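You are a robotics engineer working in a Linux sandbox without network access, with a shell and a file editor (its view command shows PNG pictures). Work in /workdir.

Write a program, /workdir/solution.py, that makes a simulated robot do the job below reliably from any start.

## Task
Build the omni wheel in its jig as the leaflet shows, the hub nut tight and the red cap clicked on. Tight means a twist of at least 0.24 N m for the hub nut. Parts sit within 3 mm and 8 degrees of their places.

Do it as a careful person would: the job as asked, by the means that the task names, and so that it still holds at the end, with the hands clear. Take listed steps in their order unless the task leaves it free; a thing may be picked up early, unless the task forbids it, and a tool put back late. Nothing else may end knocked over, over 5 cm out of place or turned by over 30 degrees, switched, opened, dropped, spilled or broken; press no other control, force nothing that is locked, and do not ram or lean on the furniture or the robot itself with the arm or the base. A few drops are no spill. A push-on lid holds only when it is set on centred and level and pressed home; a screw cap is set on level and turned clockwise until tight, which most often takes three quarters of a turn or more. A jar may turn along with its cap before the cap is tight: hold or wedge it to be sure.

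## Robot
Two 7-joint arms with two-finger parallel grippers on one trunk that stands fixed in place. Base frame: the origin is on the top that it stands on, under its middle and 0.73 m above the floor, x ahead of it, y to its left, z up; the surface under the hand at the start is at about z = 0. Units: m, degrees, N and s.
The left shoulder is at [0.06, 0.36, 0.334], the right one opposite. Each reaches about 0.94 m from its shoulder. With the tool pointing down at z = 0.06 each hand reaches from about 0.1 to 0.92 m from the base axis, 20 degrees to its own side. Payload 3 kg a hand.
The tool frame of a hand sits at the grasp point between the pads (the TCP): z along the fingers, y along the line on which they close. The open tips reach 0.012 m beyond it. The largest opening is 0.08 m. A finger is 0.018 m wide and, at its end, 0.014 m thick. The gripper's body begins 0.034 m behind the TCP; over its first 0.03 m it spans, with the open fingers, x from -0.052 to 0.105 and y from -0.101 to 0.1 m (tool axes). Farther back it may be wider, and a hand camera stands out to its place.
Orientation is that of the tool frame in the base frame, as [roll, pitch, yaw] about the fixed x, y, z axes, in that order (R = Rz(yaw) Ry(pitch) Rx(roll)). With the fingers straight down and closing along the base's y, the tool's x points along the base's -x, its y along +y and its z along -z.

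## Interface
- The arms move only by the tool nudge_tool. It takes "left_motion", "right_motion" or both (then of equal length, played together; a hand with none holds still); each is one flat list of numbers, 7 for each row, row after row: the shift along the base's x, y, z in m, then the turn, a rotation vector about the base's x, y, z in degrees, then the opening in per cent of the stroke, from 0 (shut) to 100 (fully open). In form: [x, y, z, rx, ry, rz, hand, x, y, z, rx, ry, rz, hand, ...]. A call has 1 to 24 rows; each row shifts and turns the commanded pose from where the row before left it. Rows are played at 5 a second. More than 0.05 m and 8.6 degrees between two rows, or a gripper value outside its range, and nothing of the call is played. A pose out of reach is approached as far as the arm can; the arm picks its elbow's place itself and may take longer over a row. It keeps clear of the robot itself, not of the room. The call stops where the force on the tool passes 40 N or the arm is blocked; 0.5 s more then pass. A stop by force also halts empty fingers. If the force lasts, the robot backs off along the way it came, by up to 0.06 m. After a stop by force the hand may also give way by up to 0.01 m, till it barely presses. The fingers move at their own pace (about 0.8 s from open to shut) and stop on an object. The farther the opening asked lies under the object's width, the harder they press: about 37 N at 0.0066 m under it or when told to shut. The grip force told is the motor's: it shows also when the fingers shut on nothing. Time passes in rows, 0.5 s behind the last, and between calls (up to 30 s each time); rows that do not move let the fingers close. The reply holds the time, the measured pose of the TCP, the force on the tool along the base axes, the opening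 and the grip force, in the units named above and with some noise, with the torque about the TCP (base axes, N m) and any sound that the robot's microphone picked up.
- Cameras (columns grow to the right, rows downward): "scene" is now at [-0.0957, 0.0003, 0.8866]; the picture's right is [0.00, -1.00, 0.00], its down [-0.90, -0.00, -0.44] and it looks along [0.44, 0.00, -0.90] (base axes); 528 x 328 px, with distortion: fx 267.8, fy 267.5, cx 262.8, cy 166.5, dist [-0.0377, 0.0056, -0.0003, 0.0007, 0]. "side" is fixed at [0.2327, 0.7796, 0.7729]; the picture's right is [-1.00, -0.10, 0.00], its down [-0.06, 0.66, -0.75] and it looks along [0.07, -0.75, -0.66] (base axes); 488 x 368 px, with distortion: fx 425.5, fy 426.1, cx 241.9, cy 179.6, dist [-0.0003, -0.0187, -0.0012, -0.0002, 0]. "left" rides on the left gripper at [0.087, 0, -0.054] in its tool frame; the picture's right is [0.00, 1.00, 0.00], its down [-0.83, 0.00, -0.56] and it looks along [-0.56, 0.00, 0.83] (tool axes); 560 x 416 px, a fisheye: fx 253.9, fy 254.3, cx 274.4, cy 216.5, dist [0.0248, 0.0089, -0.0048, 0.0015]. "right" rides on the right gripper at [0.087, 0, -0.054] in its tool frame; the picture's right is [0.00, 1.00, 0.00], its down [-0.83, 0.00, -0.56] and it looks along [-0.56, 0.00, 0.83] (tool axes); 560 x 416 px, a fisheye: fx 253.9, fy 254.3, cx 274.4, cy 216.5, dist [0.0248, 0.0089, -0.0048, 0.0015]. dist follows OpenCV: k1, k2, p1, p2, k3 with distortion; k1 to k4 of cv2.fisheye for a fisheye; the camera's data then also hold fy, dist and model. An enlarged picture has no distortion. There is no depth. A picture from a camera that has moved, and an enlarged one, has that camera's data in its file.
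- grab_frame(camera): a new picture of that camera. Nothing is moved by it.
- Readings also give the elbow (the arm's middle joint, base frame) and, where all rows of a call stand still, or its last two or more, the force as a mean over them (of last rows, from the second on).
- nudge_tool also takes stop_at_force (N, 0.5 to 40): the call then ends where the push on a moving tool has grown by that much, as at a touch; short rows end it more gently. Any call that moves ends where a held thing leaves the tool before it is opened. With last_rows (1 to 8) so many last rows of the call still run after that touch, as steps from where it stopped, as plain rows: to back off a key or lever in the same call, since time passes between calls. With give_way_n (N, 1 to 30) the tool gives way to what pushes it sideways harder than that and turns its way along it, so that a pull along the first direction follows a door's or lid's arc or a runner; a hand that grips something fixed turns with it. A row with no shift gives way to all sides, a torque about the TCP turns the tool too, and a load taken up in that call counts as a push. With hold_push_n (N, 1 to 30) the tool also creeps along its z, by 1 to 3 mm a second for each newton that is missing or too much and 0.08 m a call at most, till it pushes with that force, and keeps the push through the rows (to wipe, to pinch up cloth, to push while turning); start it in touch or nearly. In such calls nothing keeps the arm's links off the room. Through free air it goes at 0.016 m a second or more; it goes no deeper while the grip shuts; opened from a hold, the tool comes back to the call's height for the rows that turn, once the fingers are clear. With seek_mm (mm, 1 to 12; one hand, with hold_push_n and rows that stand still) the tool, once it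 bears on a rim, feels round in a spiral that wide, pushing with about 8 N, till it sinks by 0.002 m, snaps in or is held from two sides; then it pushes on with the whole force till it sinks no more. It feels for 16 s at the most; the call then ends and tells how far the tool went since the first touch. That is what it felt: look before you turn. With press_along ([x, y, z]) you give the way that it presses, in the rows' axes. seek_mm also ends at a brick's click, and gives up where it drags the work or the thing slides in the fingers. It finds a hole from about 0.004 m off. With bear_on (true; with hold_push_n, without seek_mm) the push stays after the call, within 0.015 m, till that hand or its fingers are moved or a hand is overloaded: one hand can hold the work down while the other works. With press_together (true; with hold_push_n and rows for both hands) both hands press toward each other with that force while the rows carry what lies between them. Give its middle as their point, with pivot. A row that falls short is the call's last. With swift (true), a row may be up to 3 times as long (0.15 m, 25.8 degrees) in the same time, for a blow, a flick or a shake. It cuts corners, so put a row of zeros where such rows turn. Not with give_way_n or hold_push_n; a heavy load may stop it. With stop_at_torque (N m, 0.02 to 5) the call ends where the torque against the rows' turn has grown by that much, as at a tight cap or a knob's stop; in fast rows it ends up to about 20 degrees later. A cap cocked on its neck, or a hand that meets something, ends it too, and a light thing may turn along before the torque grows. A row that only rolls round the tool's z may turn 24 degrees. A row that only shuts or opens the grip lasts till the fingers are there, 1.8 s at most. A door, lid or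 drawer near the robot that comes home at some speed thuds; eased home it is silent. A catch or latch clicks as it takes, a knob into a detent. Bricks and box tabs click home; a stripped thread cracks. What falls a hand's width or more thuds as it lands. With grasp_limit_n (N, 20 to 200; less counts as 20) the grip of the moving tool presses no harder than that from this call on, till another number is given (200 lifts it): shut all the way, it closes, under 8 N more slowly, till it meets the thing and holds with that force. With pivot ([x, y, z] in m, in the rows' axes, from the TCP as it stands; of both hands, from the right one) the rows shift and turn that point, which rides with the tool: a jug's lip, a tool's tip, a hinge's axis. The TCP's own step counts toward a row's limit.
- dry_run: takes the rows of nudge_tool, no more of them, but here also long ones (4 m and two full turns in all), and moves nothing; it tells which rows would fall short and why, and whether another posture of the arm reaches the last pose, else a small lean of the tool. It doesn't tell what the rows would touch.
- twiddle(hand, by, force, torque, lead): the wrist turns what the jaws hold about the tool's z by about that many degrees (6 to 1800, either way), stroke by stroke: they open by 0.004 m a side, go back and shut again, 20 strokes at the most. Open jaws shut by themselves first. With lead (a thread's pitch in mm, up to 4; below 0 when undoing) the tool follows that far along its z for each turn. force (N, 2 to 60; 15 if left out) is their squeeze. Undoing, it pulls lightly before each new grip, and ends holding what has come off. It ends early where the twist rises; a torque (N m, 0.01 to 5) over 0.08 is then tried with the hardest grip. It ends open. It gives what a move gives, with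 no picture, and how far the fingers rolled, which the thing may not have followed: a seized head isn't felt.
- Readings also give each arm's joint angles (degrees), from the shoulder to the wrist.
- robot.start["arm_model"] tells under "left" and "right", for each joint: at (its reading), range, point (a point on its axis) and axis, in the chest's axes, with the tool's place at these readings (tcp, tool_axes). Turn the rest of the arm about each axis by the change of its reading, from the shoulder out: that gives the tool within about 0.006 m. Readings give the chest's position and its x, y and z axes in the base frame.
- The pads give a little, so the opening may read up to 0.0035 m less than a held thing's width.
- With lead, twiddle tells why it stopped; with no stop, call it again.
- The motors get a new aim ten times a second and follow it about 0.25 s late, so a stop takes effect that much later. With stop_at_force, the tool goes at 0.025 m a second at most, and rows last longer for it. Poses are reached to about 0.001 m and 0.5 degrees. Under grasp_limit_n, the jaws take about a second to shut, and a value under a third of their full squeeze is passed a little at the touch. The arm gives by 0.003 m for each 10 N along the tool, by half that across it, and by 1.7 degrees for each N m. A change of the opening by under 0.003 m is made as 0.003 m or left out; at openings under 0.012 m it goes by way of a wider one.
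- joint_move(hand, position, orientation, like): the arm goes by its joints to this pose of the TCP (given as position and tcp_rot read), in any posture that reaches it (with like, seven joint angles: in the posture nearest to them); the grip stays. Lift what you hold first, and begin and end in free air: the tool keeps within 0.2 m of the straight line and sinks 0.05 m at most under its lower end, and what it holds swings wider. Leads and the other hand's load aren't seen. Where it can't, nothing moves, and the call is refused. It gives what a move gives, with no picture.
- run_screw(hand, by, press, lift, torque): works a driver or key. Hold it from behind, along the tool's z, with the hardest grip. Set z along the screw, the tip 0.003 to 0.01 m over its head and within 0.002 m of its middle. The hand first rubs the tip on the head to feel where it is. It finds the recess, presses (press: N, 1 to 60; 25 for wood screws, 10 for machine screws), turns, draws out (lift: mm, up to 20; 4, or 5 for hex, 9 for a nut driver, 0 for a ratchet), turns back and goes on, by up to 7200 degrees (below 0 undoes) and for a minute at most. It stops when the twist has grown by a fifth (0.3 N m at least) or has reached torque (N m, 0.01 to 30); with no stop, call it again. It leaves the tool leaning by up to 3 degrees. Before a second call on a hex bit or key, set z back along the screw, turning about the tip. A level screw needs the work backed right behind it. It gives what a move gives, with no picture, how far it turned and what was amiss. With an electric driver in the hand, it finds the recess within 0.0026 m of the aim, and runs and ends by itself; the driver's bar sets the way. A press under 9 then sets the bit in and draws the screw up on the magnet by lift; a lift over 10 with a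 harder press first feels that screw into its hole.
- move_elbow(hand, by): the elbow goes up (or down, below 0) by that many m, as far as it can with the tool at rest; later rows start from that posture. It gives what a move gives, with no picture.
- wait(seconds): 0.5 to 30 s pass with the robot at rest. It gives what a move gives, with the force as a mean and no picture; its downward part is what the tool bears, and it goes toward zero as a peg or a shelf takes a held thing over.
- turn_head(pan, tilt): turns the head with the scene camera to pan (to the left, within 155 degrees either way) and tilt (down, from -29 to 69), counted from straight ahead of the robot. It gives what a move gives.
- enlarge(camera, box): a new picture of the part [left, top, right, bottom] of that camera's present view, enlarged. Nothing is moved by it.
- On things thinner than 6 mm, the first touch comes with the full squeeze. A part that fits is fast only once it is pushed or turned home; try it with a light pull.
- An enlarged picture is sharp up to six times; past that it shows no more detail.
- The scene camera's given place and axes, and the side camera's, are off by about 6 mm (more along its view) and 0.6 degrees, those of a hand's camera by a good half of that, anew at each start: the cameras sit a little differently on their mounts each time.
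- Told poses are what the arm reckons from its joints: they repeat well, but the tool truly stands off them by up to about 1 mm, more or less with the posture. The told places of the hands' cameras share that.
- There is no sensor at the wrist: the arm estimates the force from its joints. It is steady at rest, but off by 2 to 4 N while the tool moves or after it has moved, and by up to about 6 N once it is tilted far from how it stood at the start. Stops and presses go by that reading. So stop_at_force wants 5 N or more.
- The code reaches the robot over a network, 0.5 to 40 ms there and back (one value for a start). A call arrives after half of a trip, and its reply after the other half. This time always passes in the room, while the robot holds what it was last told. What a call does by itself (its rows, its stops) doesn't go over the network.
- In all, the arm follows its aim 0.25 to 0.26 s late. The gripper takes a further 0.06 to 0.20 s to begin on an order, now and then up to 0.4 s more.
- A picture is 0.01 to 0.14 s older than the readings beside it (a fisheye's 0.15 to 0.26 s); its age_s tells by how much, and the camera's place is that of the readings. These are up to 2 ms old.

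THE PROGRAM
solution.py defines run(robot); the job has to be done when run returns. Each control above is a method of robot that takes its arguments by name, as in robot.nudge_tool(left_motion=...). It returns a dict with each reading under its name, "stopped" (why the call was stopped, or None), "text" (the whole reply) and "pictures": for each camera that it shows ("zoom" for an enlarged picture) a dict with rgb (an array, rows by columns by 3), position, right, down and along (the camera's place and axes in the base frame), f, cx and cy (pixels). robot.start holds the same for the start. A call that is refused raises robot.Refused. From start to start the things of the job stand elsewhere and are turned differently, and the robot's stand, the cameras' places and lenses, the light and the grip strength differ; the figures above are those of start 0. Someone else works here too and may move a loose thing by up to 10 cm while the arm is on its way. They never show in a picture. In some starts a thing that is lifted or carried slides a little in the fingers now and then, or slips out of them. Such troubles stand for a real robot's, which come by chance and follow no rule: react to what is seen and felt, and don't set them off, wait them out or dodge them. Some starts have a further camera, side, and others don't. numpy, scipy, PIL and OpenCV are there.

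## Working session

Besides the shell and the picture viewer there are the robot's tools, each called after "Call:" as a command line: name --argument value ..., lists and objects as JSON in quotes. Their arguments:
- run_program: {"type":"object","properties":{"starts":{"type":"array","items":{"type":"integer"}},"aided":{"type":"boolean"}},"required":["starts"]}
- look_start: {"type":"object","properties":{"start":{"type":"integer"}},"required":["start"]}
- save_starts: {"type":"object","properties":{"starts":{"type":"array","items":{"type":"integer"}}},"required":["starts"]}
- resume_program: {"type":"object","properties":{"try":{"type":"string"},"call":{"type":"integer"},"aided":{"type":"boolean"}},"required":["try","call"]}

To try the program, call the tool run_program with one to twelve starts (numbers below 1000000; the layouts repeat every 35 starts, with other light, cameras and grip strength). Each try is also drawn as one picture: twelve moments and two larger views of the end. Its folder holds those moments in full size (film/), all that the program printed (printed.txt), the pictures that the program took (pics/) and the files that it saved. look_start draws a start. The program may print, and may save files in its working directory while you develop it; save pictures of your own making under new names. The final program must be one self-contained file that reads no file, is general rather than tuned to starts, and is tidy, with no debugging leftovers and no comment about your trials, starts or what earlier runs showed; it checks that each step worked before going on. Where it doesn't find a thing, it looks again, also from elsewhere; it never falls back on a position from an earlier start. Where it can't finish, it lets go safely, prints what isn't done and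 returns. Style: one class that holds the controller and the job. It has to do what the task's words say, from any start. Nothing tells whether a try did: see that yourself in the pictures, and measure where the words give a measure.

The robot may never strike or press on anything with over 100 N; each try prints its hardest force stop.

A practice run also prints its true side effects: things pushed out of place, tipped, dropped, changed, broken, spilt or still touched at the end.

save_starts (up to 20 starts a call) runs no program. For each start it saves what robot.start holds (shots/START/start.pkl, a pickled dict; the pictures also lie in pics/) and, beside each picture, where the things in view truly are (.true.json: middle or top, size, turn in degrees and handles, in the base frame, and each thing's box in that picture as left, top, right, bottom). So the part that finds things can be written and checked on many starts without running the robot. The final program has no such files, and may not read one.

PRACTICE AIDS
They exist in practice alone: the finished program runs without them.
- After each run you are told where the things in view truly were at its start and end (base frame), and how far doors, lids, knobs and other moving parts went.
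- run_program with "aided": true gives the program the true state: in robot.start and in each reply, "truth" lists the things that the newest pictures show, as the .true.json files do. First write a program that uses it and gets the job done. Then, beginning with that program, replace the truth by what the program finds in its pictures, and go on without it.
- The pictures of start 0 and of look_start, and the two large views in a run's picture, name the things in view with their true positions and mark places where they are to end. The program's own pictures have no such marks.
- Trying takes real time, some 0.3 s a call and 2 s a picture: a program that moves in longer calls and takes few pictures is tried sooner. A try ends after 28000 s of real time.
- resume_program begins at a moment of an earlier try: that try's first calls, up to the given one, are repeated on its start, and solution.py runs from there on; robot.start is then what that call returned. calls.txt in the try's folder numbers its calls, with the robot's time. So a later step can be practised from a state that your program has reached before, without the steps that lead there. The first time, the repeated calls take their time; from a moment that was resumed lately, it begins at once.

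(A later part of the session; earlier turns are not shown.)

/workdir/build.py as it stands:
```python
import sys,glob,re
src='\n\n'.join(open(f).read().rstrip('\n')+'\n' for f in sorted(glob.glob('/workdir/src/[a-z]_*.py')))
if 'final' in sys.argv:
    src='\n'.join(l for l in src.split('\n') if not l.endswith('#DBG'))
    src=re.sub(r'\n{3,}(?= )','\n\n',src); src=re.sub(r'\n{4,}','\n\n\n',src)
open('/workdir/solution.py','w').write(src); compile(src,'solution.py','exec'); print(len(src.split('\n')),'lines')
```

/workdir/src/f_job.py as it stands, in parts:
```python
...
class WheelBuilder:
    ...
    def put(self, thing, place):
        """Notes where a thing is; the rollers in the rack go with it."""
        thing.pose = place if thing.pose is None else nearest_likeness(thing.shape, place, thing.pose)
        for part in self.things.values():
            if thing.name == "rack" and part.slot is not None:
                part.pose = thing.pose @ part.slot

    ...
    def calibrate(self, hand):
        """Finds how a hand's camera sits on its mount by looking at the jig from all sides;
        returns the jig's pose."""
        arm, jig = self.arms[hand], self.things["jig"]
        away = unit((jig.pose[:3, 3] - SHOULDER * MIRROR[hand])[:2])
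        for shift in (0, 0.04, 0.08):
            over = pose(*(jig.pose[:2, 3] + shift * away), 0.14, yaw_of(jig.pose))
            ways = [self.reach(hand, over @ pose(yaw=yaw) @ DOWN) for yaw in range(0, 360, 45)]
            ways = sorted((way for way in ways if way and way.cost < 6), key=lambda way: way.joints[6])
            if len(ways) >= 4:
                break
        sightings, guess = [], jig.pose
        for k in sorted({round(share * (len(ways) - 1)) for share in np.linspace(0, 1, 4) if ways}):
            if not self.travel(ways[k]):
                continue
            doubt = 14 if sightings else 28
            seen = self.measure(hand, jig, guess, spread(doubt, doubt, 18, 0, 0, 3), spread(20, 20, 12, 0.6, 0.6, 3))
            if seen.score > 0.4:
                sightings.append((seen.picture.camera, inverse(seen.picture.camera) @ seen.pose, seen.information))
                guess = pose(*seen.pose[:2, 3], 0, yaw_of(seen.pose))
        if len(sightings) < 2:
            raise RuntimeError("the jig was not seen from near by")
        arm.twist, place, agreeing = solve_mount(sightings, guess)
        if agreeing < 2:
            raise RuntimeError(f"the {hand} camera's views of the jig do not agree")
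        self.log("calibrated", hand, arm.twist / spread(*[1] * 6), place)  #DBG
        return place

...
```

```bash
cd /workdir && cp -r src old/src7 && sed -i 's/        if seen.score > 0.4:\n            self.put(base/X/' src/f_job.py && python3 - <<'E'
s=open('/workdir/src/f_job.py').read()
old="""        if seen.score > 0.4:
            self.put(base, seen.pose)"""
assert s.count(old)==1
open('/workdir/src/f_job.py','w').write(s.replace(old,old.replace("0.4","0.33")))
E
python3 build.py final && grep -nE 'DBG|open\(|pickle|self\.log|self\.dump|self\.sketch|self\.drops|truth' solution.py; awk 'length>120' solution.py | wc -l; ls tmp/drop.json; python3 -m pyflakes solution.py; sed -n 1,330p solution.py
```

```text
1677 lines
0
"""Builds the omni wheel of the leaflet in its jig.

Lengths are in metres and angles in degrees, except that shapes are drawn in millimetres.
A pose is a 4 x 4 matrix; a twist is a shift and a rotation vector (in radians) in one array.
"""
import itertools
from contextlib import suppress
from types import SimpleNamespace as Record

import cv2
import numpy as np
from scipy.optimize import least_squares
from scipy.sparse.csgraph import dijkstra
from scipy.spatial.transform import Rotation

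MM = 0.001
DEG = np.pi / 180


# ------------------------------------------------------------------ poses

def spin(axis, degrees):
    """Rotation matrices about the x (0), y (1) or z (2) axis."""
    angle = np.radians(np.asarray(degrees, float))
    i, j = (axis + 1) % 3, (axis + 2) % 3
    out = np.zeros(angle.shape + (3, 3))
    out[..., axis, axis] = 1
    out[..., i, i] = out[..., j, j] = np.cos(angle)
    out[..., j, i] = np.sin(angle)
    out[..., i, j] = -np.sin(angle)
    return out


def pose(x=0.0, y=0.0, z=0.0, yaw=0.0, pitch=0.0, roll=0.0):
    return frame((x, y, z), spin(2, yaw) @ spin(1, pitch) @ spin(0, roll))


def frame(origin, axes):
    out = np.eye(4)
    out[:3, :3], out[:3, 3] = axes, origin
    return out


def inverse(T):
    return frame(-T[:3, :3].T @ T[:3, 3], T[:3, :3].T)


def carry(T, points):
    return np.asarray(points) @ T[:3, :3].T + T[:3, 3]


def twisted(T, twist):
    """The pose T after a twist in its own axes."""
    return T @ frame(twist[:3], Rotation.from_rotvec(twist[3:]).as_matrix())


def twist_between(A, B):
    step = inverse(A) @ B
    return np.r_[step[:3, 3], Rotation.from_matrix(step[:3, :3]).as_rotvec()]


def raised(T, height):
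    return pose(z=height) @ T


def yaw_of(T):
    return np.degrees(np.arctan2(T[1, 0], T[0, 0]))


def is_upright(T):
    return T[2, 2] > 0.9


def apart(A, B):
    """The distance between two poses as seen from above."""
    return np.hypot(*(A[:2, 3] - B[:2, 3]))


def spread(x=0.0, y=0.0, z=0.0, roll=0.0, pitch=0.0, yaw=0.0):
    """A size for each part of a twist, from millimetres and degrees."""
    return np.array([x * MM, y * MM, z * MM, roll * DEG, pitch * DEG, yaw * DEG])


def table_spread(place, across, up, tilt, turn):
    """A spread in the axes of a thing that stands or lies at a place, from sizes in the table's axes."""
    is_up = np.abs(place[2, :3]) > 0.7
    return spread(*np.where(is_up, up, across), *np.where(is_up, turn, tilt))


def unit(vectors):
    return vectors / (np.linalg.norm(vectors, axis=-1, keepdims=True) + 1e-12)


# ------------------------------------------------------------------ shapes, in millimetres

def line(a, b, pitch=2.0):
    """Edge samples: rows of a point and the edge's direction there."""
    a, b = np.array(a, float), np.array(b, float)
    count = max(2, int(np.linalg.norm(b - a) / pitch))
    points = a + (np.arange(count)[:, None] + 1) / (count + 1) * (b - a)
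    return np.hstack([points, np.tile(unit(b - a), (count, 1))])


def arc(radius, z, pitch=2.0, first=0, last=360, x=0, y=0):
    count = max(8, int(radius * (last - first) * DEG / pitch))
    angle = np.radians(first + (np.arange(count) + 0.5) / count * (last - first))
    c, s = np.cos(angle), np.sin(angle)
    return np.stack([x + radius * c, y + radius * s, z + 0 * c, -s, c, 0 * c], 1)


def moved(edges, T):
    return np.hstack([carry(T, edges[:, :3] * MM) / MM, edges[:, 3:] @ T[:3, :3].T])


def fourfold(*edges):
    return np.vstack([moved(np.vstack(edges), pose(yaw=90 * k)) for k in range(4)])


def square(half, z, pitch=2.0):
    return fourfold(line((half, -half, z), (half, half, z), pitch))


def contour(heights, radii, eye):
    """The two sides of a round body about z, as the eye sees them."""
    radii = radii + 0 * heights
    slope = np.gradient(radii, heights)
    cosine = (radii + slope * (eye[2] - heights)) / max(np.hypot(eye[0], eye[1]), 1e-6)
    sides = []
    for sign in (1, -1):
        angle = np.arctan2(eye[1], eye[0]) + sign * np.arccos(np.clip(cosine, -1, 1))
        points = np.stack([radii * np.cos(angle), radii * np.sin(angle), heights], 1)
        sides.append(np.hstack([points, unit(np.gradient(points, axis=0))])[np.abs(cosine) < 1])
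    return np.vstack(sides)


def outside(*excess):
    """The signed distance from a body, given by how far a point lies beyond each of its bounds."""
    return np.sqrt(sum(np.maximum(e, 0) ** 2 for e in excess)) + np.minimum(np.max(excess, 0), 0)


def block(P, x, y, low, high):
    return outside(np.abs(P[..., 0]) - x, np.abs(P[..., 1]) - y, np.maximum(low - P[..., 2], P[..., 2] - high))


def drum(P, radius, low, high):
    return outside(np.hypot(P[..., 0], P[..., 1]) - radius, np.maximum(low - P[..., 2], P[..., 2] - high))


def make_shape(edges, solid, rounds=(), period=90, front=None):
    """A rigid body: its sharp edges, its signed distance, its round sides (heights, radii, pose),
    the turn about z after which it looks the same (0 for a round one) and the side to see it from."""
    edges = np.vstack(edges)
    points = edges[:, :3] * MM
    middle = (points.min(0) + points.max(0)) / 2
    return Record(edges=edges, points=points, rounds=rounds, period=period, front=front, middle=middle,
                  radius=np.linalg.norm(points - middle, axis=1).max(),
                  distance=lambda P: solid(P / MM) * MM)


def joined(members, period):
    """One shape made of shapes at poses."""
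    inward = [(shape, inverse(place)) for shape, place in members]
    return make_shape([moved(shape.edges, place) for shape, place in members],
                      lambda P: np.min([shape.distance(carry(T, P * MM)) for shape, T in inward], 0) / MM,
                      [(heights, radii, place @ T) for shape, place in members for heights, radii, T in shape.rounds],
                      period)


def hidden_by(shape, points, eye):
    """Which of the points the body hides from the eye."""
    ray, gone = unit(eye - points), np.full(len(points), 0.8 * MM)
    hidden, going = np.zeros(len(points), bool), np.arange(len(points))
    end = np.minimum(np.linalg.norm(eye - points, axis=1), ((shape.middle - points) * ray).sum(1) + shape.radius)
    while len(going):
        gap = shape.distance(points[going] + gone[going, None] * ray[going])
        hidden[going] = gap < -0.08 * MM
        gone[going] += np.maximum(gap, 0.03 * shape.radius)
        going = going[~hidden[going] & (gone[going] < end[going])]
    return hidden


def outline(shape, eye, most=None):
    """The points and directions of the body's edges that the eye sees."""
    edges = np.vstack([shape.edges] + [moved(contour(heights, radii, carry(inverse(T), eye) / MM), T)
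                                       for heights, radii, T in shape.rounds])
    edges = edges[::len(edges) // most + 1] if most else edges
    edges = edges[~hidden_by(shape, edges[:, :3] * MM, eye)]
    return edges[:, :3] * MM, edges[:, 3:]


def jig_shape():
    screws = fourfold(arc(3.8, 16.2, x=59.7, y=59.7))
    return make_shape([square(70, 15, 4), square(70, 0, 8), square(18.7, 15), screws],
                      lambda P: np.maximum(block(P, 70, 70, 0, 15), -block(P, 18.7, 18.7, 8, 20)))


def hub_shape():
    """A square foot, a square post and a threaded stud."""
    edges = [square(17.65, 9.3), square(18, 1), square(7.7, 79.7, 1), arc(4.15, 92.4, 1),
             fourfold(line((7.8, 7.8, 10), (7.8, 7.8, 79)))]

    def solid(P):
        return np.min([block(P, 17.6, 17.6, 0, 9.3), block(P, 7.65, 7.65, 0, 79.7), drum(P, 4.15, 0, 92.4)], 0)

    return make_shape(edges, solid, [(np.arange(82, 91.0), 4.9, pose())])


def plate_shape(hole_turn, is_cover):
    """A disc with four bays and a square hole: a carrier has slots for the axles, a cover has a boss."""
    thick, top = (10.5, 20.5) if is_cover else (15.5, 15.5)
    edges = [moved(square(8.33, top, 1.5), pose(yaw=hole_turn))]
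    for z, pitch in ((thick, 2.0), (0.1, 4.0)):
        edges.append(fourfold(line((29.05, -20, z), (29.05, 20, z), pitch), arc(53, z, pitch, 23, 67),
                              *[line((29, y, z), (49, y, z), pitch) for y in (-20, 20)]))
    if is_cover:
        edges += [arc(15.9, top), arc(15.9, thick)]
    else:
        for y in (-1, 1):
            edges.append(fourfold(line((39.2, 25.3 * y, top), (44.8, 25.3 * y, top), 1.5),
                                  *[line((x, 20 * y, top), (x, 25.3 * y, top), 1.5) for x in (39.2, 44.8)]))
    hole_axes = spin(2, hole_turn)

    def solid(P):
        far, near = np.abs(P[..., :2]).max(-1), np.abs(P[..., :2]).min(-1)
        body = np.maximum(drum(P, 53, 0, thick), -outside(29 - far, near - 20))
        body = np.minimum(body, drum(P, 15.9, 0, top))
        return np.maximum(body, -block(P @ hole_axes, 8.4, 8.4, -50, 50))

    return make_shape(edges, solid)


def roller_shape():
    """A barrel on an axle along y; its origin is its middle."""
    lying = pose(roll=-90)
    along = np.linspace(-18, 18, 25)

    def girth(y):
        return 12 - 3.5 * (y / 19.3) ** 2

    def solid(P):
        r, y = np.hypot(P[..., 0], P[..., 2]), np.abs(P[..., 1])
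        return np.minimum(outside(r + 0.1 - girth(np.minimum(y, 19.3)), y - 19.2), outside(r - 2.4, y - 24.1))

    ends = [moved(arc(r, sign * y, 1.5), lying) for r, y in ((8.45, 19.2), (2.5, 24.1)) for sign in (1, -1)]
    axle = [(sign * np.arange(20.5, 24), 2.5, lying) for sign in (1, -1)]
    return make_shape(ends, solid, [(along, girth(along), lying)] + axle, period=180)


def nut_shape():
    """A knurled nut with a knob for the cap."""
    return make_shape([arc(17.4, 13), arc(17.7, 0.2), arc(7, 21, 1.5), arc(8, 20, 1.5)],
                      lambda P: np.minimum(drum(P, 17.4, 0, 13), drum(P, 8, 0, 20)),
                      [(np.arange(1, 13.0, 2), 17.8, pose()), (np.arange(14, 20.0, 1.5), 8.0, pose())], period=0)


def cap_shape():
    return make_shape([arc(12.45, 14.1, 1.5), arc(13, 0, 1.5)], lambda P: drum(P, 12.45, 0, 14.1),
                      [(np.arange(1.5, 13.0, 1.5), 13.0, pose())], period=0)


def rack_shape():
    """The rollers' holder: two pairs of rails along x on a board."""
    rails = [(sign * near, sign * (near + 5)) for near in (13, 58) for sign in (1, -1)]
    edges = [line((-99.5, y, 22), (99.5, y, 22), 5) for rail in rails for y in rail]
    edges += [line((x, a, 22), (x, b, 22), 1.0) for a, b in rails for x in (-99.5, 99.5)]
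    edges += [line((x, -58, 3), (x, 58, 3), 2) for x in (-99.5, 99.5)]

    def solid(P):
        folded = np.stack([P[..., 0], np.abs(np.abs(P[..., 1]) - 38) - 22.5, P[..., 2]], -1)
        return np.minimum(block(folded, 99.4, 2.4, 0, 21.9), block(P, 99.4, 65, 0, 2.9))

    return make_shape(edges, solid, period=180)


def leaflet_shape():
    """A board that leans back on its stand and faces -y, with the lines of its print."""
    face = spin(0, 60)

    def on_face(*corners):
        corners = [face @ (x, y, 0) + (0, -96.5, 1) for x, y in corners]
        return [line(a, b, 6) for a, b in zip(corners, corners[1:])]

    edges = on_face((-209, 0), (209, 0), (209, 304), (-209, 304), (-209, 0))
    for x in np.linspace(-200.5, 200.5, 5):
        edges += on_face((x, 10), (x, 274))
    for y in np.linspace(10, 274, 4):
        edges += on_face((-200, y), (200, y))
    edges += on_face((116, 13), (184, 13), (184, 83), (116, 83), (116, 13))
    edges += on_face((-168, 263), (-106, 242), (-131, 199), (-196, 218), (-168, 263))
    return make_shape(edges, lambda P: np.maximum(block(P, 210, 96.5, 0, 265), (P + (0, 96.5, 0)) @ face[:, 2]),
                      period=360, front=np.array([0, -1, 0]))


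def fingers_shape(gap):
    """The two fingers in the tool's frame, as something that blocks the view."""
    half = gap / 2 / MM

    def solid(P):
        y = np.abs(P[..., 1]) - half
        return outside(np.abs(P[..., 0]) - 10, np.maximum(-y, y - 17 + 0.25 * P[..., 2]), np.abs(P[..., 2] + 14) - 26)

    return make_shape([square(half + 25, z, 20) for z in (12, -40)], solid)


# ------------------------------------------------------------------ pictures

def told_camera(data):
    axes = Rotation.from_matrix(np.stack([data[k] for k in ("right", "down", "along")], 1))
    return frame(data["position"], axes.as_matrix())


def make_view(lens, camera):
    """A camera at a pose; the lens is the data that comes with its pictures."""
    return Record(lens=lens, camera=camera, size=np.array(lens["rgb"].shape[1::-1]))


def make_picture(lens, camera, grain=None):
    """A view with its picture. Its maps tell for eight directions how clearly an edge runs that way."""
    picture = make_view(lens, camera)
    picture.smooth = cv2.GaussianBlur(lens["rgb"].astype(np.float32), (0, 0), 0.9)
    steps = np.linalg.norm(picture.smooth[::3, 2:] - picture.smooth[::3, :-2], axis=2)
    picture.grain = grain or max(float(np.median(np.append(steps[steps > 0], 0))) / 2, 0.3)
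    gx, gy = (cv2.Sobel(picture.smooth, cv2.CV_32F, *order, scale=0.125) for order in ((1, 0), (0, 1)))
    xx, yy, xy = ((a * b).sum(2) for a, b in ((gx, gx), (gy, gy), (gx, gy)))
    angle, grid = np.arctan2(2 * xy, xx - yy) / 2, np.indices(xx.shape, np.float32)[::-1]
    uphill = np.array([np.cos(angle), np.sin(angle)])
    crest = np.all([xx + yy >= cv2.remap(xx + yy, *(grid + sign * uphill), cv2.INTER_LINEAR) for sign in (1, -1)], 0)
    xx, yy, xy = (cv2.GaussianBlur(one, (0, 0), 1.0) for one in (xx, yy, xy))
    scale = crest / (xx + yy + (2 * picture.grain) ** 2)
    picture.maps = [(255 * np.clip(((yy - xx) * np.cos(a) + 2 * xy * np.sin(a)) * scale, 0, 1) ** 2).astype(np.uint8)ls: cannot access 'tmp/drop.json': No such file or directory
python3.13: No module named pyflakes
```

Call:
run_program --starts '[280,281,285,287,289,290,293,294,295,298,299,300]'

```text
start 280: the program ran to its end; ended at 815 s after 532 calls; force stops 0; side effects: none; picture: runs/037_start280/film.png
truly, at the start (base frame, m): wheel hub middle [0.284, -0.353, 0.046], turned -147.0 degrees; roller carrier middle [0.174, 0.083, 0.008], turned -142.0 degrees; wheel roller middle [0.145, -0.107, 0.02], turned -61.0 degrees; wheel roller middle [0.17, -0.153, 0.02], turned -61.0 degrees; wheel roller middle [0.195, -0.199, 0.02], turned -61.0 degrees; wheel roller middle [0.22, -0.244, 0.02], turned -61.0 degrees; carrier cover middle [0.331, 0.131, 0.01], turned -104.0 degrees; roller carrier middle [0.269, 0.277, 0.008], turned -58.0 degrees; wheel roller middle [0.212, -0.071, 0.02], turned -61.0 degrees; wheel roller middle [0.237, -0.117, 0.02], turned -61.0 degrees; wheel roller middle [0.262, -0.162, 0.02], turned -61.0 degrees; wheel roller middle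 [0.287, -0.208, 0.02], turned -61.0 degrees; carrier cover middle [0.529, 0.32, 0.01], turned -109.0 degrees; hub nut middle [0.489, -0.351, 0.011], turned -76.0 degrees; hub cap middle [0.43, -0.284, 0.007], turned 52.0 degrees; wheel leaflet middle [0.618, -0.02, 0.133], turned -85.0 degrees
truly, at the end (base frame, m): wheel hub middle [0.33, 0.0, 0.054], turned -90.0 degrees; roller carrier middle [0.33, 0.0, 0.026], turned 179.0 degrees; wheel roller middle [0.301, 0.03, 0.066], turned -46.0 degrees; wheel roller middle [0.36, 0.029, 0.066], turned 44.0 degrees; wheel roller middle [0.3, -0.029, 0.066], turned -136.0 degrees; wheel roller middle [0.359, -0.03, 0.066], turned 134.0 degrees; carrier cover middle [0.33, 0.0, 0.044], turned -91.0 degrees; roller carrier middle [0.33, 0.0, 0.062], turned -46.0 degrees; wheel roller middle [0.331, 0.042, 0.031], turned -91.0 degrees; wheel roller middle [0.329, -0.042, 0.031], turned 89.0 degrees; wheel roller middle [0.372, -0.001, 0.031], turned -1.0 degrees; wheel roller middle [0.289, 0.001, 0.031], turned 179.0 degrees; carrier cover middle [0.33, 0.0, 0.08], turned -136.0 degrees; hub nut middle [0.33, 0.0, 0.1], turned -54.0 degrees; hub cap middle [0.33, 0.0, 0.11], turned 96.0 degrees
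truly, parts that move: second right window handle turns from 0 (shut) to 90 (open) degrees: 0 at the start, 0 to 0 on the way, 0 at the end
The wheel is built; the nut bore a twist of 0.45 N m.

start 281: the program ran to its end; ended at 883 s after 599 calls; force stops 0; side effects: none; picture: runs/037_start281/film.png
truly, at the start (base frame, m): wheel hub middle [0.447, 0.006, 0.046], turned -115.0 degrees; roller carrier middle [0.148, 0.099, 0.008], turned -43.0 degrees; wheel roller middle [0.246, -0.038, 0.02], turned -93.0 degrees; wheel roller middle [0.244, -0.09, 0.02], turned -93.0 degrees; wheel roller middle [0.241, -0.142, 0.02], turned -93.0 degrees; wheel roller middle [0.239, -0.194, 0.02], turned -93.0 degrees; carrier cover middle [0.387, 0.258, 0.01], turned -55.0 degrees; roller carrier middle [0.207, 0.317, 0.008], turned 136.0 degrees; wheel roller middle [0.322, -0.042, 0.02], turned -93.0 degrees; wheel roller middle [0.32, -0.094, 0.02], turned -93.0 degrees; wheel roller middle [0.317, -0.146, 0.02], turned -93.0 degrees; wheel roller middle [0.315, -0.198, 0.02], turned -93.0 degrees; carrier cover middle [0.355, 0.457, 0.01], turned 1.0 degrees; hub nut middle [0.094, -0.196, 0.011], turned -52.0 degrees; hub cap middle [0.445, -0.289, 0.007], turned 114.0 degrees; wheel leaflet middle [0.621, 0.148, 0.133], turned -84.0 degrees
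truly, at the end (base frame, m): wheel hub middle [0.33, 0.1, 0.054], turned -91.0 degrees; roller carrier middle [0.33, 0.1, 0.026], turned -90.0 degrees; wheel roller middle [0.372, 0.1, 0.031], turned 0.0 degrees; wheel roller middle [0.301, 0.129, 0.066], turned -45.0 degrees; wheel roller middle [0.3, 0.07, 0.066], turned -135.0 degrees; wheel roller middle [0.36, 0.07, 0.066], turned -45.0 degrees; carrier cover middle [0.33, 0.1, 0.044], turned -91.0 degrees; roller carrier middle [0.33, 0.1, 0.062], turned 135.0 degrees; wheel roller middle [0.289, 0.101, 0.031], turned 0.0 degrees; wheel roller middle [0.331, 0.058, 0.031], turned -90.0 degrees; wheel roller middle [0.331, 0.142, 0.031], turned -90.0 degrees; wheel roller middle [0.36, 0.129, 0.066], turned -135.0 degrees; carrier cover middle [0.33, 0.1, 0.08], turned -45.0 degrees; hub nut middle [0.33, 0.1, 0.1], turned -77.0 degrees; hub cap middle [0.33, 0.1, 0.11], turned 129.0 degrees
The wheel is built; the nut bore a twist of 0.41 N m.

start 285: the program ran to its end; ended at 4744 s after 4843 calls; force stops 0; side effects: none; picture: runs/037_start285/film.png
truly, at the start (base frame, m): wheel hub middle [0.449, 0.018, 0.046], turned -12.0 degrees; roller carrier middle [0.138, 0.113, 0.008], turned 28.0 degrees; wheel roller middle [0.133, -0.009, 0.02], turned -87.0 degrees; wheel roller middle [0.135, -0.061, 0.02], turned -87.0 degrees; wheel roller middle [0.138, -0.113, 0.02], turned -87.0 degrees; wheel roller middle [0.14, -0.165, 0.02], turned -87.0 degrees; carrier cover middle [0.416, 0.156, 0.01], turned 166.0 degrees; roller carrier middle [0.27, 0.312, 0.008], turned 12.0 degrees; wheel roller middle [0.209, -0.006, 0.02], turned -87.0 degrees; wheel roller middle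 [0.211, -0.057, 0.02], turned -87.0 degrees; wheel roller middle [0.213, -0.109, 0.02], turned -87.0 degrees; wheel roller middle [0.216, -0.161, 0.02], turned -87.0 degrees; carrier cover middle [0.486, 0.39, 0.01], turned 108.0 degrees; hub nut middle [0.437, -0.315, 0.011], turned 115.0 degrees; hub cap middle [0.35, -0.244, 0.007], turned 115.0 degrees; wheel leaflet middle [0.62, 0.074, 0.133], turned -85.0 degrees
truly, at the end (base frame, m): wheel hub middle [0.33, 0.0, 0.054], turned 0.0 degrees; roller carrier middle [0.33, 0.0, 0.026], turned -1.0 degrees; wheel roller middle [0.359, -0.029, 0.067], turned -45.0 degrees; wheel roller middle [0.3, -0.029, 0.067], turned -135.0 degrees; wheel roller middle [0.3, 0.03, 0.067], turned -45.0 degrees; wheel roller middle [0.36, 0.03, 0.067], turned -135.0 degrees; carrier cover middle [0.33, 0.0, 0.044], turned 179.0 degrees; roller carrier middle [0.33, 0.0, 0.062], turned -45.0 degrees; wheel roller middle [0.372, -0.001, 0.031], turned 179.0 degrees; wheel roller middle [0.33, 0.042, 0.031], turned -91.0 degrees; wheel roller middle [0.329, -0.042, 0.031], turned -92.0 degrees; wheel roller middle [0.288, 0.0, 0.031], turned 178.0 degrees; carrier cover middle [0.33, 0.0, 0.08], turned 45.0 degrees; hub nut middle [0.434, -0.083, 0.013], turned 143.0 degrees; hub cap middle [0.35, -0.244, 0.007], turned 115.0 degrees
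truly, parts that move: second right window handle turns from 0 (shut) to 90 (open) degrees: 0 at the start, 0 to 0 on the way, 0 at the end; second left window handle turns from 0 (shut) to 90 (open) degrees: 0 at the start, 0 to 0 on the way, 0 at the end
Setback: all tries with the nut failed.
Not done: nut, cap.

start 287: the program ran to its end; ended at 777 s after 529 calls; force stops 0; side effects: none; picture: runs/037_start287/film.png
truly, at the start (base frame, m): wheel hub middle [0.476, -0.412, 0.046], turned -72.0 degrees; roller carrier middle [0.139, 0.007, 0.008], turned 54.0 degrees; wheel roller middle [0.281, -0.235, 0.02], turned -95.0 degrees; wheel roller middle [0.276, -0.287, 0.02], turned -95.0 degrees; wheel roller middle [0.272, -0.339, 0.02], turned -95.0 degrees; wheel roller middle [0.268, -0.39, 0.02], turned -95.0 degrees; carrier cover middle [0.086, 0.161, 0.01], turned 50.0 degrees; roller carrier middle [0.379, 0.061, 0.008], turned 176.0 degrees; wheel roller middle [0.356, -0.241, 0.02], turned -95.0 degrees; wheel roller middle [0.352, -0.293, 0.02], turned -95.0 degrees; wheel roller middle [0.348, -0.345, 0.02], turned -95.0 degrees; wheel roller middle [0.344, -0.397, 0.02], turned -95.0 degrees; carrier cover middle [0.372, 0.236, 0.01], turned 169.0 degrees; hub nut middle [0.473, -0.062, 0.011], turned -44.0 degrees; hub cap middle [0.441, -0.348, 0.007], turned 120.0 degrees; wheel leaflet middle [0.645, -0.1, 0.133], turned -87.0 degrees
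truly, at the end (base frame, m): wheel hub middle [0.33, -0.1, 0.054], turned 0.0 degrees; roller carrier middle [0.33, -0.1, 0.026], turned 2.0 degrees; wheel roller middle [0.288, -0.102, 0.031], turned -178.0 degrees; wheel roller middle [0.372, -0.098, 0.031], turned 2.0 degrees; wheel roller middle [0.36, -0.07, 0.066], turned -135.0 degrees; wheel roller middle [0.3, -0.129, 0.066], turned -135.0 degrees; carrier cover middle [0.33, -0.1, 0.044], turned 2.0 degrees; roller carrier middle [0.33, -0.1, 0.062], turned 135.0 degrees; wheel roller middle [0.329, -0.058, 0.031], turned -88.0 degrees; wheel roller middle [0.331, -0.142, 0.031], turned -88.0 degrees; wheel roller middle [0.36, -0.13, 0.066], turned -45.0 degrees; wheel roller middle [0.3, -0.07, 0.066], turned 135.0 degrees; carrier cover middle [0.33, -0.1, 0.08], turned 135.0 degrees; hub nut middle [0.33, -0.1, 0.1], turned -84.0 degrees; hub cap middle [0.33, -0.1, 0.11], turned 166.0 degrees
truly, parts that move: second left window handle turns from 0 (shut) to 90 (open) degrees: 0 at the start, 0 to 0 on the way, 0 at the end
The wheel is built; the nut bore a twist of 0.50 N m.

start 289: the program ran to its end; ended at 1059 s after 1010 calls; force stops 0; side effects: none; picture: runs/037_start289/film.png
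truly, at the start (base frame, m): wheel hub middle [0.432, -0.216, 0.046], turned -108.0 degrees; roller carrier middle [0.139, 0.152, 0.008], turned 139.0 degrees; wheel roller middle [0.16, -0.043, 0.02], turned -100.0 degrees; wheel roller middle [0.151, -0.094, 0.02], turned -100.0 degrees; wheel roller middle [0.143, -0.145, 0.02], turned -100.0 degrees; wheel roller middle [0.134, -0.197, 0.02], turned -100.0 degrees; carrier cover middle [0.364, 0.259, 0.01], turned 146.0 degrees; roller carrier middle [0.222, 0.496, 0.008], turned 135.0 degrees; wheel roller middle [0.235, -0.056, 0.02], turned -100.0 degrees; wheel roller middle [0.226, -0.107, 0.02], turned -100.0 degrees; wheel roller middle [0.218, -0.158, 0.02], turned -100.0 degrees; wheel roller middle [0.209, -0.209, 0.02], turned -100.0 degrees; carrier cover middle [0.381, 0.41, 0.01], turned -162.0 degrees; hub nut middle [0.358, -0.22, 0.011], turned 29.0 degrees; hub cap middle [0.352, -0.041, 0.007], turned -112.0 degrees; wheel leaflet middle [0.607, 0.085, 0.133], turned -93.0 degrees
truly, at the end (base frame, m): wheel hub middle [0.33, 0.1, 0.054], turned -90.0 degrees; roller carrier middle [0.331, 0.1, 0.026], turned 90.0 degrees; wheel roller middle [0.16, -0.043, 0.02], turned -100.0 degrees; wheel roller middle [0.151, -0.094, 0.02], turned -100.0 degrees; wheel roller middle [0.332, 0.142, 0.031], turned -90.0 degrees; wheel roller middle [0.134, -0.197, 0.02], turned -100.0 degrees; carrier cover middle [0.364, 0.259, 0.01], turned 146.0 degrees; roller carrier middle [0.222, 0.496, 0.008], turned 135.0 degrees; wheel roller middle [0.289, 0.1, 0.031], turned 0.0 degrees; wheel roller middle [0.331, 0.058, 0.031], turned -90.0 degrees; wheel roller middle [0.372, 0.1, 0.031], turned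 0.0 degrees; wheel roller middle [0.209, -0.209, 0.02], turned -100.0 degrees; carrier cover middle [0.381, 0.41, 0.01], turned -162.0 degrees; hub nut middle [0.358, -0.22, 0.011], turned 29.0 degrees; hub cap middle [0.352, -0.041, 0.007], turned -112.0 degrees
truly, parts that move: second right window sash turns from 0 (shut) to 80 (open) degrees: 0 at the start, 0 to 0 on the way, 0 at the end; second left window sash turns from 0 (shut) to 80 (open) degrees: 0 at the start, 0 to 0 on the way, 0 at the end
Setback: the blue cover is nowhere to be seen.
Setback: the blue cover is nowhere to be seen.
Setback: the blue cover is nowhere to be seen.
Setback: the blue cover is nowhere to be seen.
Not done: blue cover, yellow carrier, roller 1 of the yellow carrier, roller 2 of the yellow carrier, roller 3 of the yellow carrier, roller 4 of the yellow carrier, yellow cover, nut, cap.

start 290: the program ran to its end; ended at 771 s after 518 calls; force stops 0; side effects: none; picture: runs/037_start290/film.png
truly, at the start (base frame, m): wheel hub middle [0.429, 0.003, 0.046], turned 73.0 degrees; roller carrier middle [0.168, 0.178, 0.008], turned 60.0 degrees; wheel roller middle [0.252, -0.165, 0.02], turned -111.0 degrees; wheel roller middle [0.233, -0.213, 0.02], turned -111.0 degrees; wheel roller middle [0.215, -0.262, 0.02], turned -111.0 degrees; wheel roller middle [0.196, -0.31, 0.02], turned -111.0 degrees; carrier cover middle [0.342, 0.163, 0.01], turned -1.0 degrees; roller carrier middle [0.255, 0.388, 0.008], turned 76.0 degrees; wheel roller middle [0.323, -0.192, 0.02], turned -111.0 degrees; wheel roller middle [0.304, -0.241, 0.02], turned -111.0 degrees; wheel roller middle [0.285, -0.289, 0.02], turned -111.0 degrees; wheel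 roller middle [0.267, -0.338, 0.02], turned -111.0 degrees; carrier cover middle [0.46, 0.327, 0.01], turned -95.0 degrees; hub nut middle [0.183, 0.042, 0.011], turned 175.0 degrees; hub cap middle [0.398, -0.181, 0.007], turned 33.0 degrees; wheel leaflet middle [0.611, -0.108, 0.133], turned -97.0 degrees
truly, at the end (base frame, m): wheel hub middle [0.33, 0.0, 0.054], turned 89.0 degrees; roller carrier middle [0.33, 0.0, 0.026], turned -1.0 degrees; wheel roller middle [0.331, 0.041, 0.031], turned -91.0 degrees; wheel roller middle [0.329, -0.042, 0.031], turned -91.0 degrees; wheel roller middle [0.301, -0.029, 0.066], turned -136.0 degrees; wheel roller middle [0.36, 0.029, 0.066], turned -136.0 degrees; carrier cover middle [0.33, 0.0, 0.044], turned -1.0 degrees; roller carrier middle [0.33, 0.0, 0.062], turned 44.0 degrees; wheel roller middle [0.372, -0.001, 0.031], turned -1.0 degrees; wheel roller middle [0.289, 0.001, 0.031], turned 179.0 degrees; wheel roller middle [0.301, 0.03, 0.066], turned -46.0 degrees; wheel roller middle [0.36, -0.029, 0.066], turned -46.0 degrees; carrier cover middle [0.33, 0.0, 0.08], turned -136.0 degrees; hub nut middle [0.33, 0.0, 0.1], turned 167.0 degrees; hub cap middle [0.33, 0.0, 0.11], turned 33.0 degrees
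The wheel is built; the nut bore a twist of 0.46 N m.

start 293: the program ran to its end; ended at 794 s after 563 calls; force stops 0; side effects: none; picture: runs/037_start293/film.png
truly, at the start (base frame, m): wheel hub middle [0.414, -0.498, 0.046], turned -132.0 degrees; roller carrier middle [0.4, 0.048, 0.008], turned 57.0 degrees; wheel roller middle [0.321, -0.224, 0.02], turned -94.0 degrees; wheel roller middle [0.317, -0.275, 0.02], turned -94.0 degrees; wheel roller middle [0.314, -0.327, 0.02], turned -94.0 degrees; wheel roller middle [0.31, -0.379, 0.02], turned -94.0 degrees; carrier cover middle [0.161, -0.07, 0.01], turned 169.0 degrees; roller carrier middle [0.245, 0.267, 0.008], turned 26.0 degrees; wheel roller middle [0.397, -0.229, 0.02], turned -94.0 degrees; wheel roller middle [0.393, -0.281, 0.02], turned -94.0 degrees; wheel roller middle [0.39, -0.333, 0.02], turned -94.0 degrees; wheel roller middle [0.386, -0.384, 0.02], turned -94.0 degrees; carrier cover middle [0.532, 0.197, 0.01], turned 88.0 degrees; hub nut middle [0.454, -0.14, 0.011], turned -171.0 degrees; hub cap middle [0.524, -0.48, 0.007], turned 175.0 degrees; wheel leaflet middle [0.616, -0.152, 0.133], turned -83.0 degrees
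truly, at the end (base frame, m): wheel hub middle [0.33, -0.1, 0.054], turned -91.0 degrees; roller carrier middle [0.329, -0.1, 0.026], turned 89.0 degrees; wheel roller middle [0.359, -0.13, 0.066], turned -46.0 degrees; wheel roller middle [0.329, -0.141, 0.031], turned -91.0 degrees; wheel roller middle [0.3, -0.07, 0.066], turned -45.0 degrees; wheel roller middle [0.299, -0.129, 0.066], turned -135.0 degrees; carrier cover middle [0.33, -0.1, 0.044], turned 179.0 degrees; roller carrier middle [0.33, -0.1, 0.062], turned -46.0 degrees; wheel roller middle [0.371, -0.1, 0.031], turned 179.0 degrees; wheel roller middle [0.33, -0.058, 0.031], turned -90.0 degrees; wheel roller middle [0.288, -0.099, 0.031], turned 0.0 degrees; wheel roller middle [0.359, -0.07, 0.066], turned -136.0 degrees; carrier cover middle [0.33, -0.1, 0.08], turned 44.0 degrees; hub nut middle [0.33, -0.1, 0.1], turned 154.0 degrees; hub cap middle [0.33, -0.1, 0.11], turned -125.0 degrees
The wheel is built; the nut bore a twist of 0.51 N m.

start 294: the program ran to its end; ended at 767 s after 502 calls; force stops 0; side effects: none; picture: runs/037_start294/film.png
truly, at the start (base frame, m): wheel hub middle [0.548, 0.097, 0.046], turned -133.0 degrees; roller carrier middle [0.26, -0.172, 0.008], turned 164.0 degrees; wheel roller middle [0.623, -0.148, 0.02], turned 0.0 degrees; wheel roller middle [0.675, -0.148, 0.02], turned 0.0 degrees; wheel roller middle [0.727, -0.147, 0.02], turned 0.0 degrees; wheel roller middle [0.779, -0.147, 0.02], turned 0.0 degrees; carrier cover middle [0.436, -0.164, 0.01], turned 109.0 degrees; roller carrier middle [0.067, -0.115, 0.008], turned 173.0 degrees; wheel roller middle [0.622, -0.072, 0.02], turned 0.0 degrees; wheel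 roller middle [0.674, -0.072, 0.02], turned 0.0 degrees; wheel roller middle [0.726, -0.071, 0.02], turned 0.0 degrees; wheel roller middle [0.778, -0.071, 0.02], turned 0.0 degrees; carrier cover middle [0.256, 0.078, 0.01], turned 93.0 degrees; hub nut middle [0.547, -0.193, 0.011], turned 172.0 degrees; hub cap middle [0.711, 0.024, 0.007], turned 177.0 degrees; wheel leaflet middle [0.541, 0.268, 0.133], turned -3.0 degrees
truly, at the end (base frame, m): wheel hub middle [0.45, -0.02, 0.054], turned -91.0 degrees; roller carrier middle [0.45, -0.02, 0.026], turned -179.0 degrees; wheel roller middle [0.45, 0.022, 0.031], turned 91.0 degrees; wheel roller middle [0.409, -0.021, 0.031], turned -179.0 degrees; wheel roller middle [0.421, -0.05, 0.066], turned 45.0 degrees; wheel roller middle [0.479, -0.05, 0.066], turned -45.0 degrees; carrier cover middle [0.45, -0.02, 0.044], turned 90.0 degrees; roller carrier middle [0.45, -0.02, 0.062], turned -135.0 degrees; wheel roller middle [0.45, -0.062, 0.031], turned -89.0 degrees; wheel roller middle [0.492, -0.02, 0.031], turned 1.0 degrees; wheel roller middle [0.42, 0.01, 0.066], turned -45.0 degrees; wheel roller middle [0.479, 0.009, 0.066], turned 45.0 degrees; carrier cover middle [0.45, -0.02, 0.08], turned 45.0 degrees; hub nut middle [0.45, -0.02, 0.1], turned 174.0 degrees; hub cap middle [0.45, -0.02, 0.11], turned -168.0 degrees
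The wheel is built; the nut bore a twist of 0.55 N m.

start 295: the program ran to its end; ended at 723 s after 490 calls; force stops 0; side effects: none; picture: runs/037_start295/film.png
truly, at the start (base frame, m): wheel hub middle [0.438, -0.267, 0.046], turned -124.0 degrees; roller carrier middle [0.171, 0.048, 0.008], turned 121.0 degrees; wheel roller middle [0.21, -0.156, 0.02], turned -67.0 degrees; wheel roller middle [0.23, -0.204, 0.02], turned -67.0 degrees; wheel roller middle [0.251, -0.252, 0.02], turned -67.0 degrees; wheel roller middle [0.271, -0.3, 0.02], turned -67.0 degrees; carrier cover middle [0.368, 0.183, 0.01], turned 113.0 degrees; roller carrier middle [0.21, 0.257, 0.008], turned 137.0 degrees; wheel roller middle [0.28, -0.126, 0.02], turned -67.0 degrees; wheel roller middle [0.3, -0.174, 0.02], turned -67.0 degrees; wheel roller middle [0.321, -0.222, 0.02], turned -67.0 degrees; wheel roller middle [0.341, -0.27, 0.02], turned -67.0 degrees; carrier cover middle [0.515, 0.314, 0.01], turned 102.0 degrees; hub nut middle [0.486, -0.054, 0.011], turned -115.0 degrees; hub cap middle [0.522, -0.263, 0.007], turned 32.0 degrees; wheel leaflet middle [0.642, -0.007, 0.133], turned -93.0 degrees
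truly, at the end (base frame, m): wheel hub middle [0.33, 0.0, 0.054], turned -91.0 degrees; roller carrier middle [0.33, 0.0, 0.026], turned 89.0 degrees; wheel roller middle [0.329, -0.042, 0.031], turned 89.0 degrees; wheel roller middle [0.3, -0.03, 0.066], turned -136.0 degrees; wheel roller middle [0.359, -0.03, 0.066], turned -46.0 degrees; wheel roller middle [0.36, 0.029, 0.066], turned 44.0 degrees; carrier cover middle [0.33, 0.0, 0.044], turned 89.0 degrees; roller carrier middle [0.33, 0.0, 0.062], turned 134.0 degrees; wheel roller middle [0.332, 0.041, 0.031], turned -91.0 degrees; wheel roller middle [0.288, 0.0, 0.031], turned 179.0 degrees; wheel roller middle [0.372, -0.001, 0.031], turned -1.0 degrees; wheel roller middle [0.301, 0.03, 0.066], turned -46.0 degrees; carrier cover middle [0.33, 0.0, 0.08], turned 44.0 degrees; hub nut middle [0.33, 0.0, 0.1], turned -145.0 degrees; hub cap middle [0.33, 0.0, 0.11], turned 31.0 degrees
The wheel is built; the nut bore a twist of 0.47 N m.

start 298: the program ran to its end; ended at 789 s after 537 calls; force stops 0; side effects: none; picture: runs/037_start298/film.png
truly, at the start (base frame, m): wheel hub middle [0.429, -0.162, 0.046], turned -55.0 degrees; roller carrier middle [0.181, 0.043, 0.008], turned -100.0 degrees; wheel roller middle [0.261, -0.114, 0.02], turned -92.0 degrees; wheel roller middle [0.259, -0.166, 0.02], turned -92.0 degrees; wheel roller middle [0.258, -0.218, 0.02], turned -92.0 degrees; wheel roller middle [0.256, -0.27, 0.02], turned -92.0 degrees; carrier cover middle [0.316, 0.246, 0.01], turned -42.0 degrees; roller carrier middle [0.24, 0.402, 0.008], turned -152.0 degrees; wheel roller middle [0.337, -0.117, 0.02], turned -92.0 degrees; wheel roller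 middle [0.335, -0.169, 0.02], turned -92.0 degrees; wheel roller middle [0.334, -0.221, 0.02], turned -92.0 degrees; wheel roller middle [0.332, -0.273, 0.02], turned -92.0 degrees; carrier cover middle [0.491, 0.221, 0.01], turned 12.0 degrees; hub nut middle [0.356, 0.103, 0.011], turned -177.0 degrees; hub cap middle [0.326, -0.386, 0.007], turned 26.0 degrees; wheel leaflet middle [0.611, -0.095, 0.133], turned -97.0 degrees
truly, at the end (base frame, m): wheel hub middle [0.33, 0.0, 0.054], turned -1.0 degrees; roller carrier middle [0.33, 0.0, 0.026], turned -91.0 degrees; wheel roller middle [0.329, -0.042, 0.031], turned -90.0 degrees; wheel roller middle [0.371, -0.001, 0.031], turned -1.0 degrees; wheel roller middle [0.3, 0.03, 0.066], turned -46.0 degrees; wheel roller middle [0.358, -0.031, 0.066], turned -46.0 degrees; carrier cover middle [0.33, 0.0, 0.044], turned -91.0 degrees; roller carrier middle [0.33, 0.0, 0.062], turned -136.0 degrees; wheel roller middle [0.33, 0.041, 0.031], turned -91.0 degrees; wheel roller middle [0.288, 0.001, 0.031], turned -1.0 degrees; wheel roller middle [0.359, 0.029, 0.066], turned -136.0 degrees; wheel roller middle [0.3, -0.029, 0.066], turned -136.0 degrees; carrier cover middle [0.33, -0.001, 0.08], turned -46.0 degrees; hub nut middle [0.33, 0.0, 0.1], turned 144.0 degrees; hub cap middle [0.33, 0.0, 0.11], turned 40.0 degrees
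The wheel is built; the nut bore a twist of 0.55 N m.

start 299: the program ran to its end; ended at 789 s after 534 calls; force stops 0; side effects: none; picture: runs/037_start299/film.png
truly, at the start (base frame, m): wheel hub middle [0.198, -0.039, 0.046], turned -26.0 degrees; roller carrier middle [0.165, 0.143, 0.008], turned -104.0 degrees; wheel roller middle [0.224, -0.164, 0.02], turned -97.0 degrees; wheel roller middle [0.218, -0.215, 0.02], turned -97.0 degrees; wheel roller middle [0.212, -0.267, 0.02], turned -97.0 degrees; wheel roller middle [0.206, -0.319, 0.02], turned -97.0 degrees; carrier cover middle [0.377, 0.16, 0.01], turned 116.0 degrees; roller carrier middle [0.286, 0.322, 0.008], turned -57.0 degrees; wheel roller middle [0.3, -0.173, 0.02], turned -97.0 degrees; wheel roller middle [0.294, -0.224, 0.02], turned -97.0 degrees; wheel roller middle [0.287, -0.276, 0.02], turned -97.0 degrees; wheel roller middle [0.281, -0.328, 0.02], turned -97.0 degrees; carrier cover middle [0.531, 0.236, 0.01], turned -93.0 degrees; hub nut middle [0.444, -0.296, 0.011], turned 149.0 degrees; hub cap middle [0.284, -0.411, 0.007], turned -173.0 degrees; wheel leaflet middle [0.623, -0.101, 0.133], turned -96.0 degrees
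truly, at the end (base frame, m): wheel hub middle [0.33, -0.05, 0.054], turned -1.0 degrees; roller carrier middle [0.33, -0.05, 0.026], turned -91.0 degrees; wheel roller middle [0.33, -0.008, 0.031], turned -91.0 degrees; wheel roller middle [0.329, -0.091, 0.031], turned -91.0 degrees; wheel roller middle [0.3, -0.079, 0.066], turned -136.0 degrees; wheel roller middle [0.359, -0.08, 0.066], turned -46.0 degrees; carrier cover middle [0.33, -0.05, 0.044], turned 89.0 degrees; roller carrier middle [0.33, -0.05, 0.062], turned -46.0 degrees; wheel roller middle [0.372, -0.051, 0.031], turned -2.0 degrees; wheel roller middle [0.288, -0.049, 0.031], turned 179.0 degrees; wheel roller middle [0.359, -0.021, 0.066], turned -136.0 degrees; wheel roller middle [0.3, -0.02, 0.066], turned -46.0 degrees; carrier cover middle [0.33, -0.05, 0.08], turned -136.0 degrees; hub nut middle [0.33, -0.05, 0.1], turned 128.0 degrees; hub cap middle [0.33, -0.05, 0.11], turned 113.0 degrees
The wheel is built; the nut bore a twist of 0.46 N m.

start 300: the program ran to its end; ended at 810 s after 548 calls; force stops 0; side effects: none; picture: runs/037_start300/film.png
truly, at the start (base frame, m): wheel hub middle [0.446, -0.103, 0.046], turned 93.0 degrees; roller carrier middle [0.168, 0.145, 0.008], turned -61.0 degrees; wheel roller middle [0.231, -0.053, 0.02], turned -114.0 degrees; wheel roller middle [0.21, -0.1, 0.02], turned -114.0 degrees; wheel roller middle [0.19, -0.148, 0.02], turned -114.0 degrees; wheel roller middle [0.169, -0.196, 0.02], turned -114.0 degrees; carrier cover middle [0.328, 0.257, 0.01], turned 14.0 degrees; roller carrier middle [0.224, 0.414, 0.008], turned 2.0 degrees; wheel roller middle [0.301, -0.083, 0.02], turned -114.0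 degrees; wheel roller middle [0.28, -0.131, 0.02], turned -114.0 degrees; wheel roller middle [0.259, -0.179, 0.02], turned -114.0 degrees; wheel roller middle [0.238, -0.226, 0.02], turned -114.0 degrees; carrier cover middle [0.379, 0.484, 0.01], turned -22.0 degrees; hub nut middle [0.416, -0.18, 0.011], turned -87.0 degrees; hub cap middle [0.569, -0.17, 0.007], turned -145.0 degrees; wheel leaflet middle [0.609, 0.109, 0.133], turned -86.0 degrees
truly, at the end (base frame, m): wheel hub middle [0.33, 0.1, 0.054], turned 89.0 degrees; roller carrier middle [0.33, 0.1, 0.026], turned -90.0 degrees; wheel roller middle [0.331, 0.141, 0.031], turned -90.0 degrees; wheel roller middle [0.359, 0.07, 0.066], turned -47.0 degrees; wheel roller middle [0.301, 0.13, 0.066], turned -47.0 degrees; wheel roller middle [0.3, 0.071, 0.066], turned -137.0 degrees; carrier cover middle [0.33, 0.1, 0.044], turned 0.0 degrees; roller carrier middle [0.33, 0.1, 0.062], turned 43.0 degrees; wheel roller middle [0.372, 0.1, 0.031], turned 180.0 degrees; wheel roller middle [0.288, 0.1, 0.031], turned 180.0 degrees; wheel roller middle [0.329, 0.058, 0.031], turned -90.0 degrees; wheel roller middle [0.36, 0.128, 0.066], turned -137.0 degrees; carrier cover middle [0.33, 0.1, 0.08], turned -46.0 degrees; hub nut middle [0.33, 0.1, 0.1], turned -99.0 degrees; hub cap middle [0.33, 0.1, 0.11], turned -116.0 degrees
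The wheel is built; the nut bore a twist of 0.48 N m.
```

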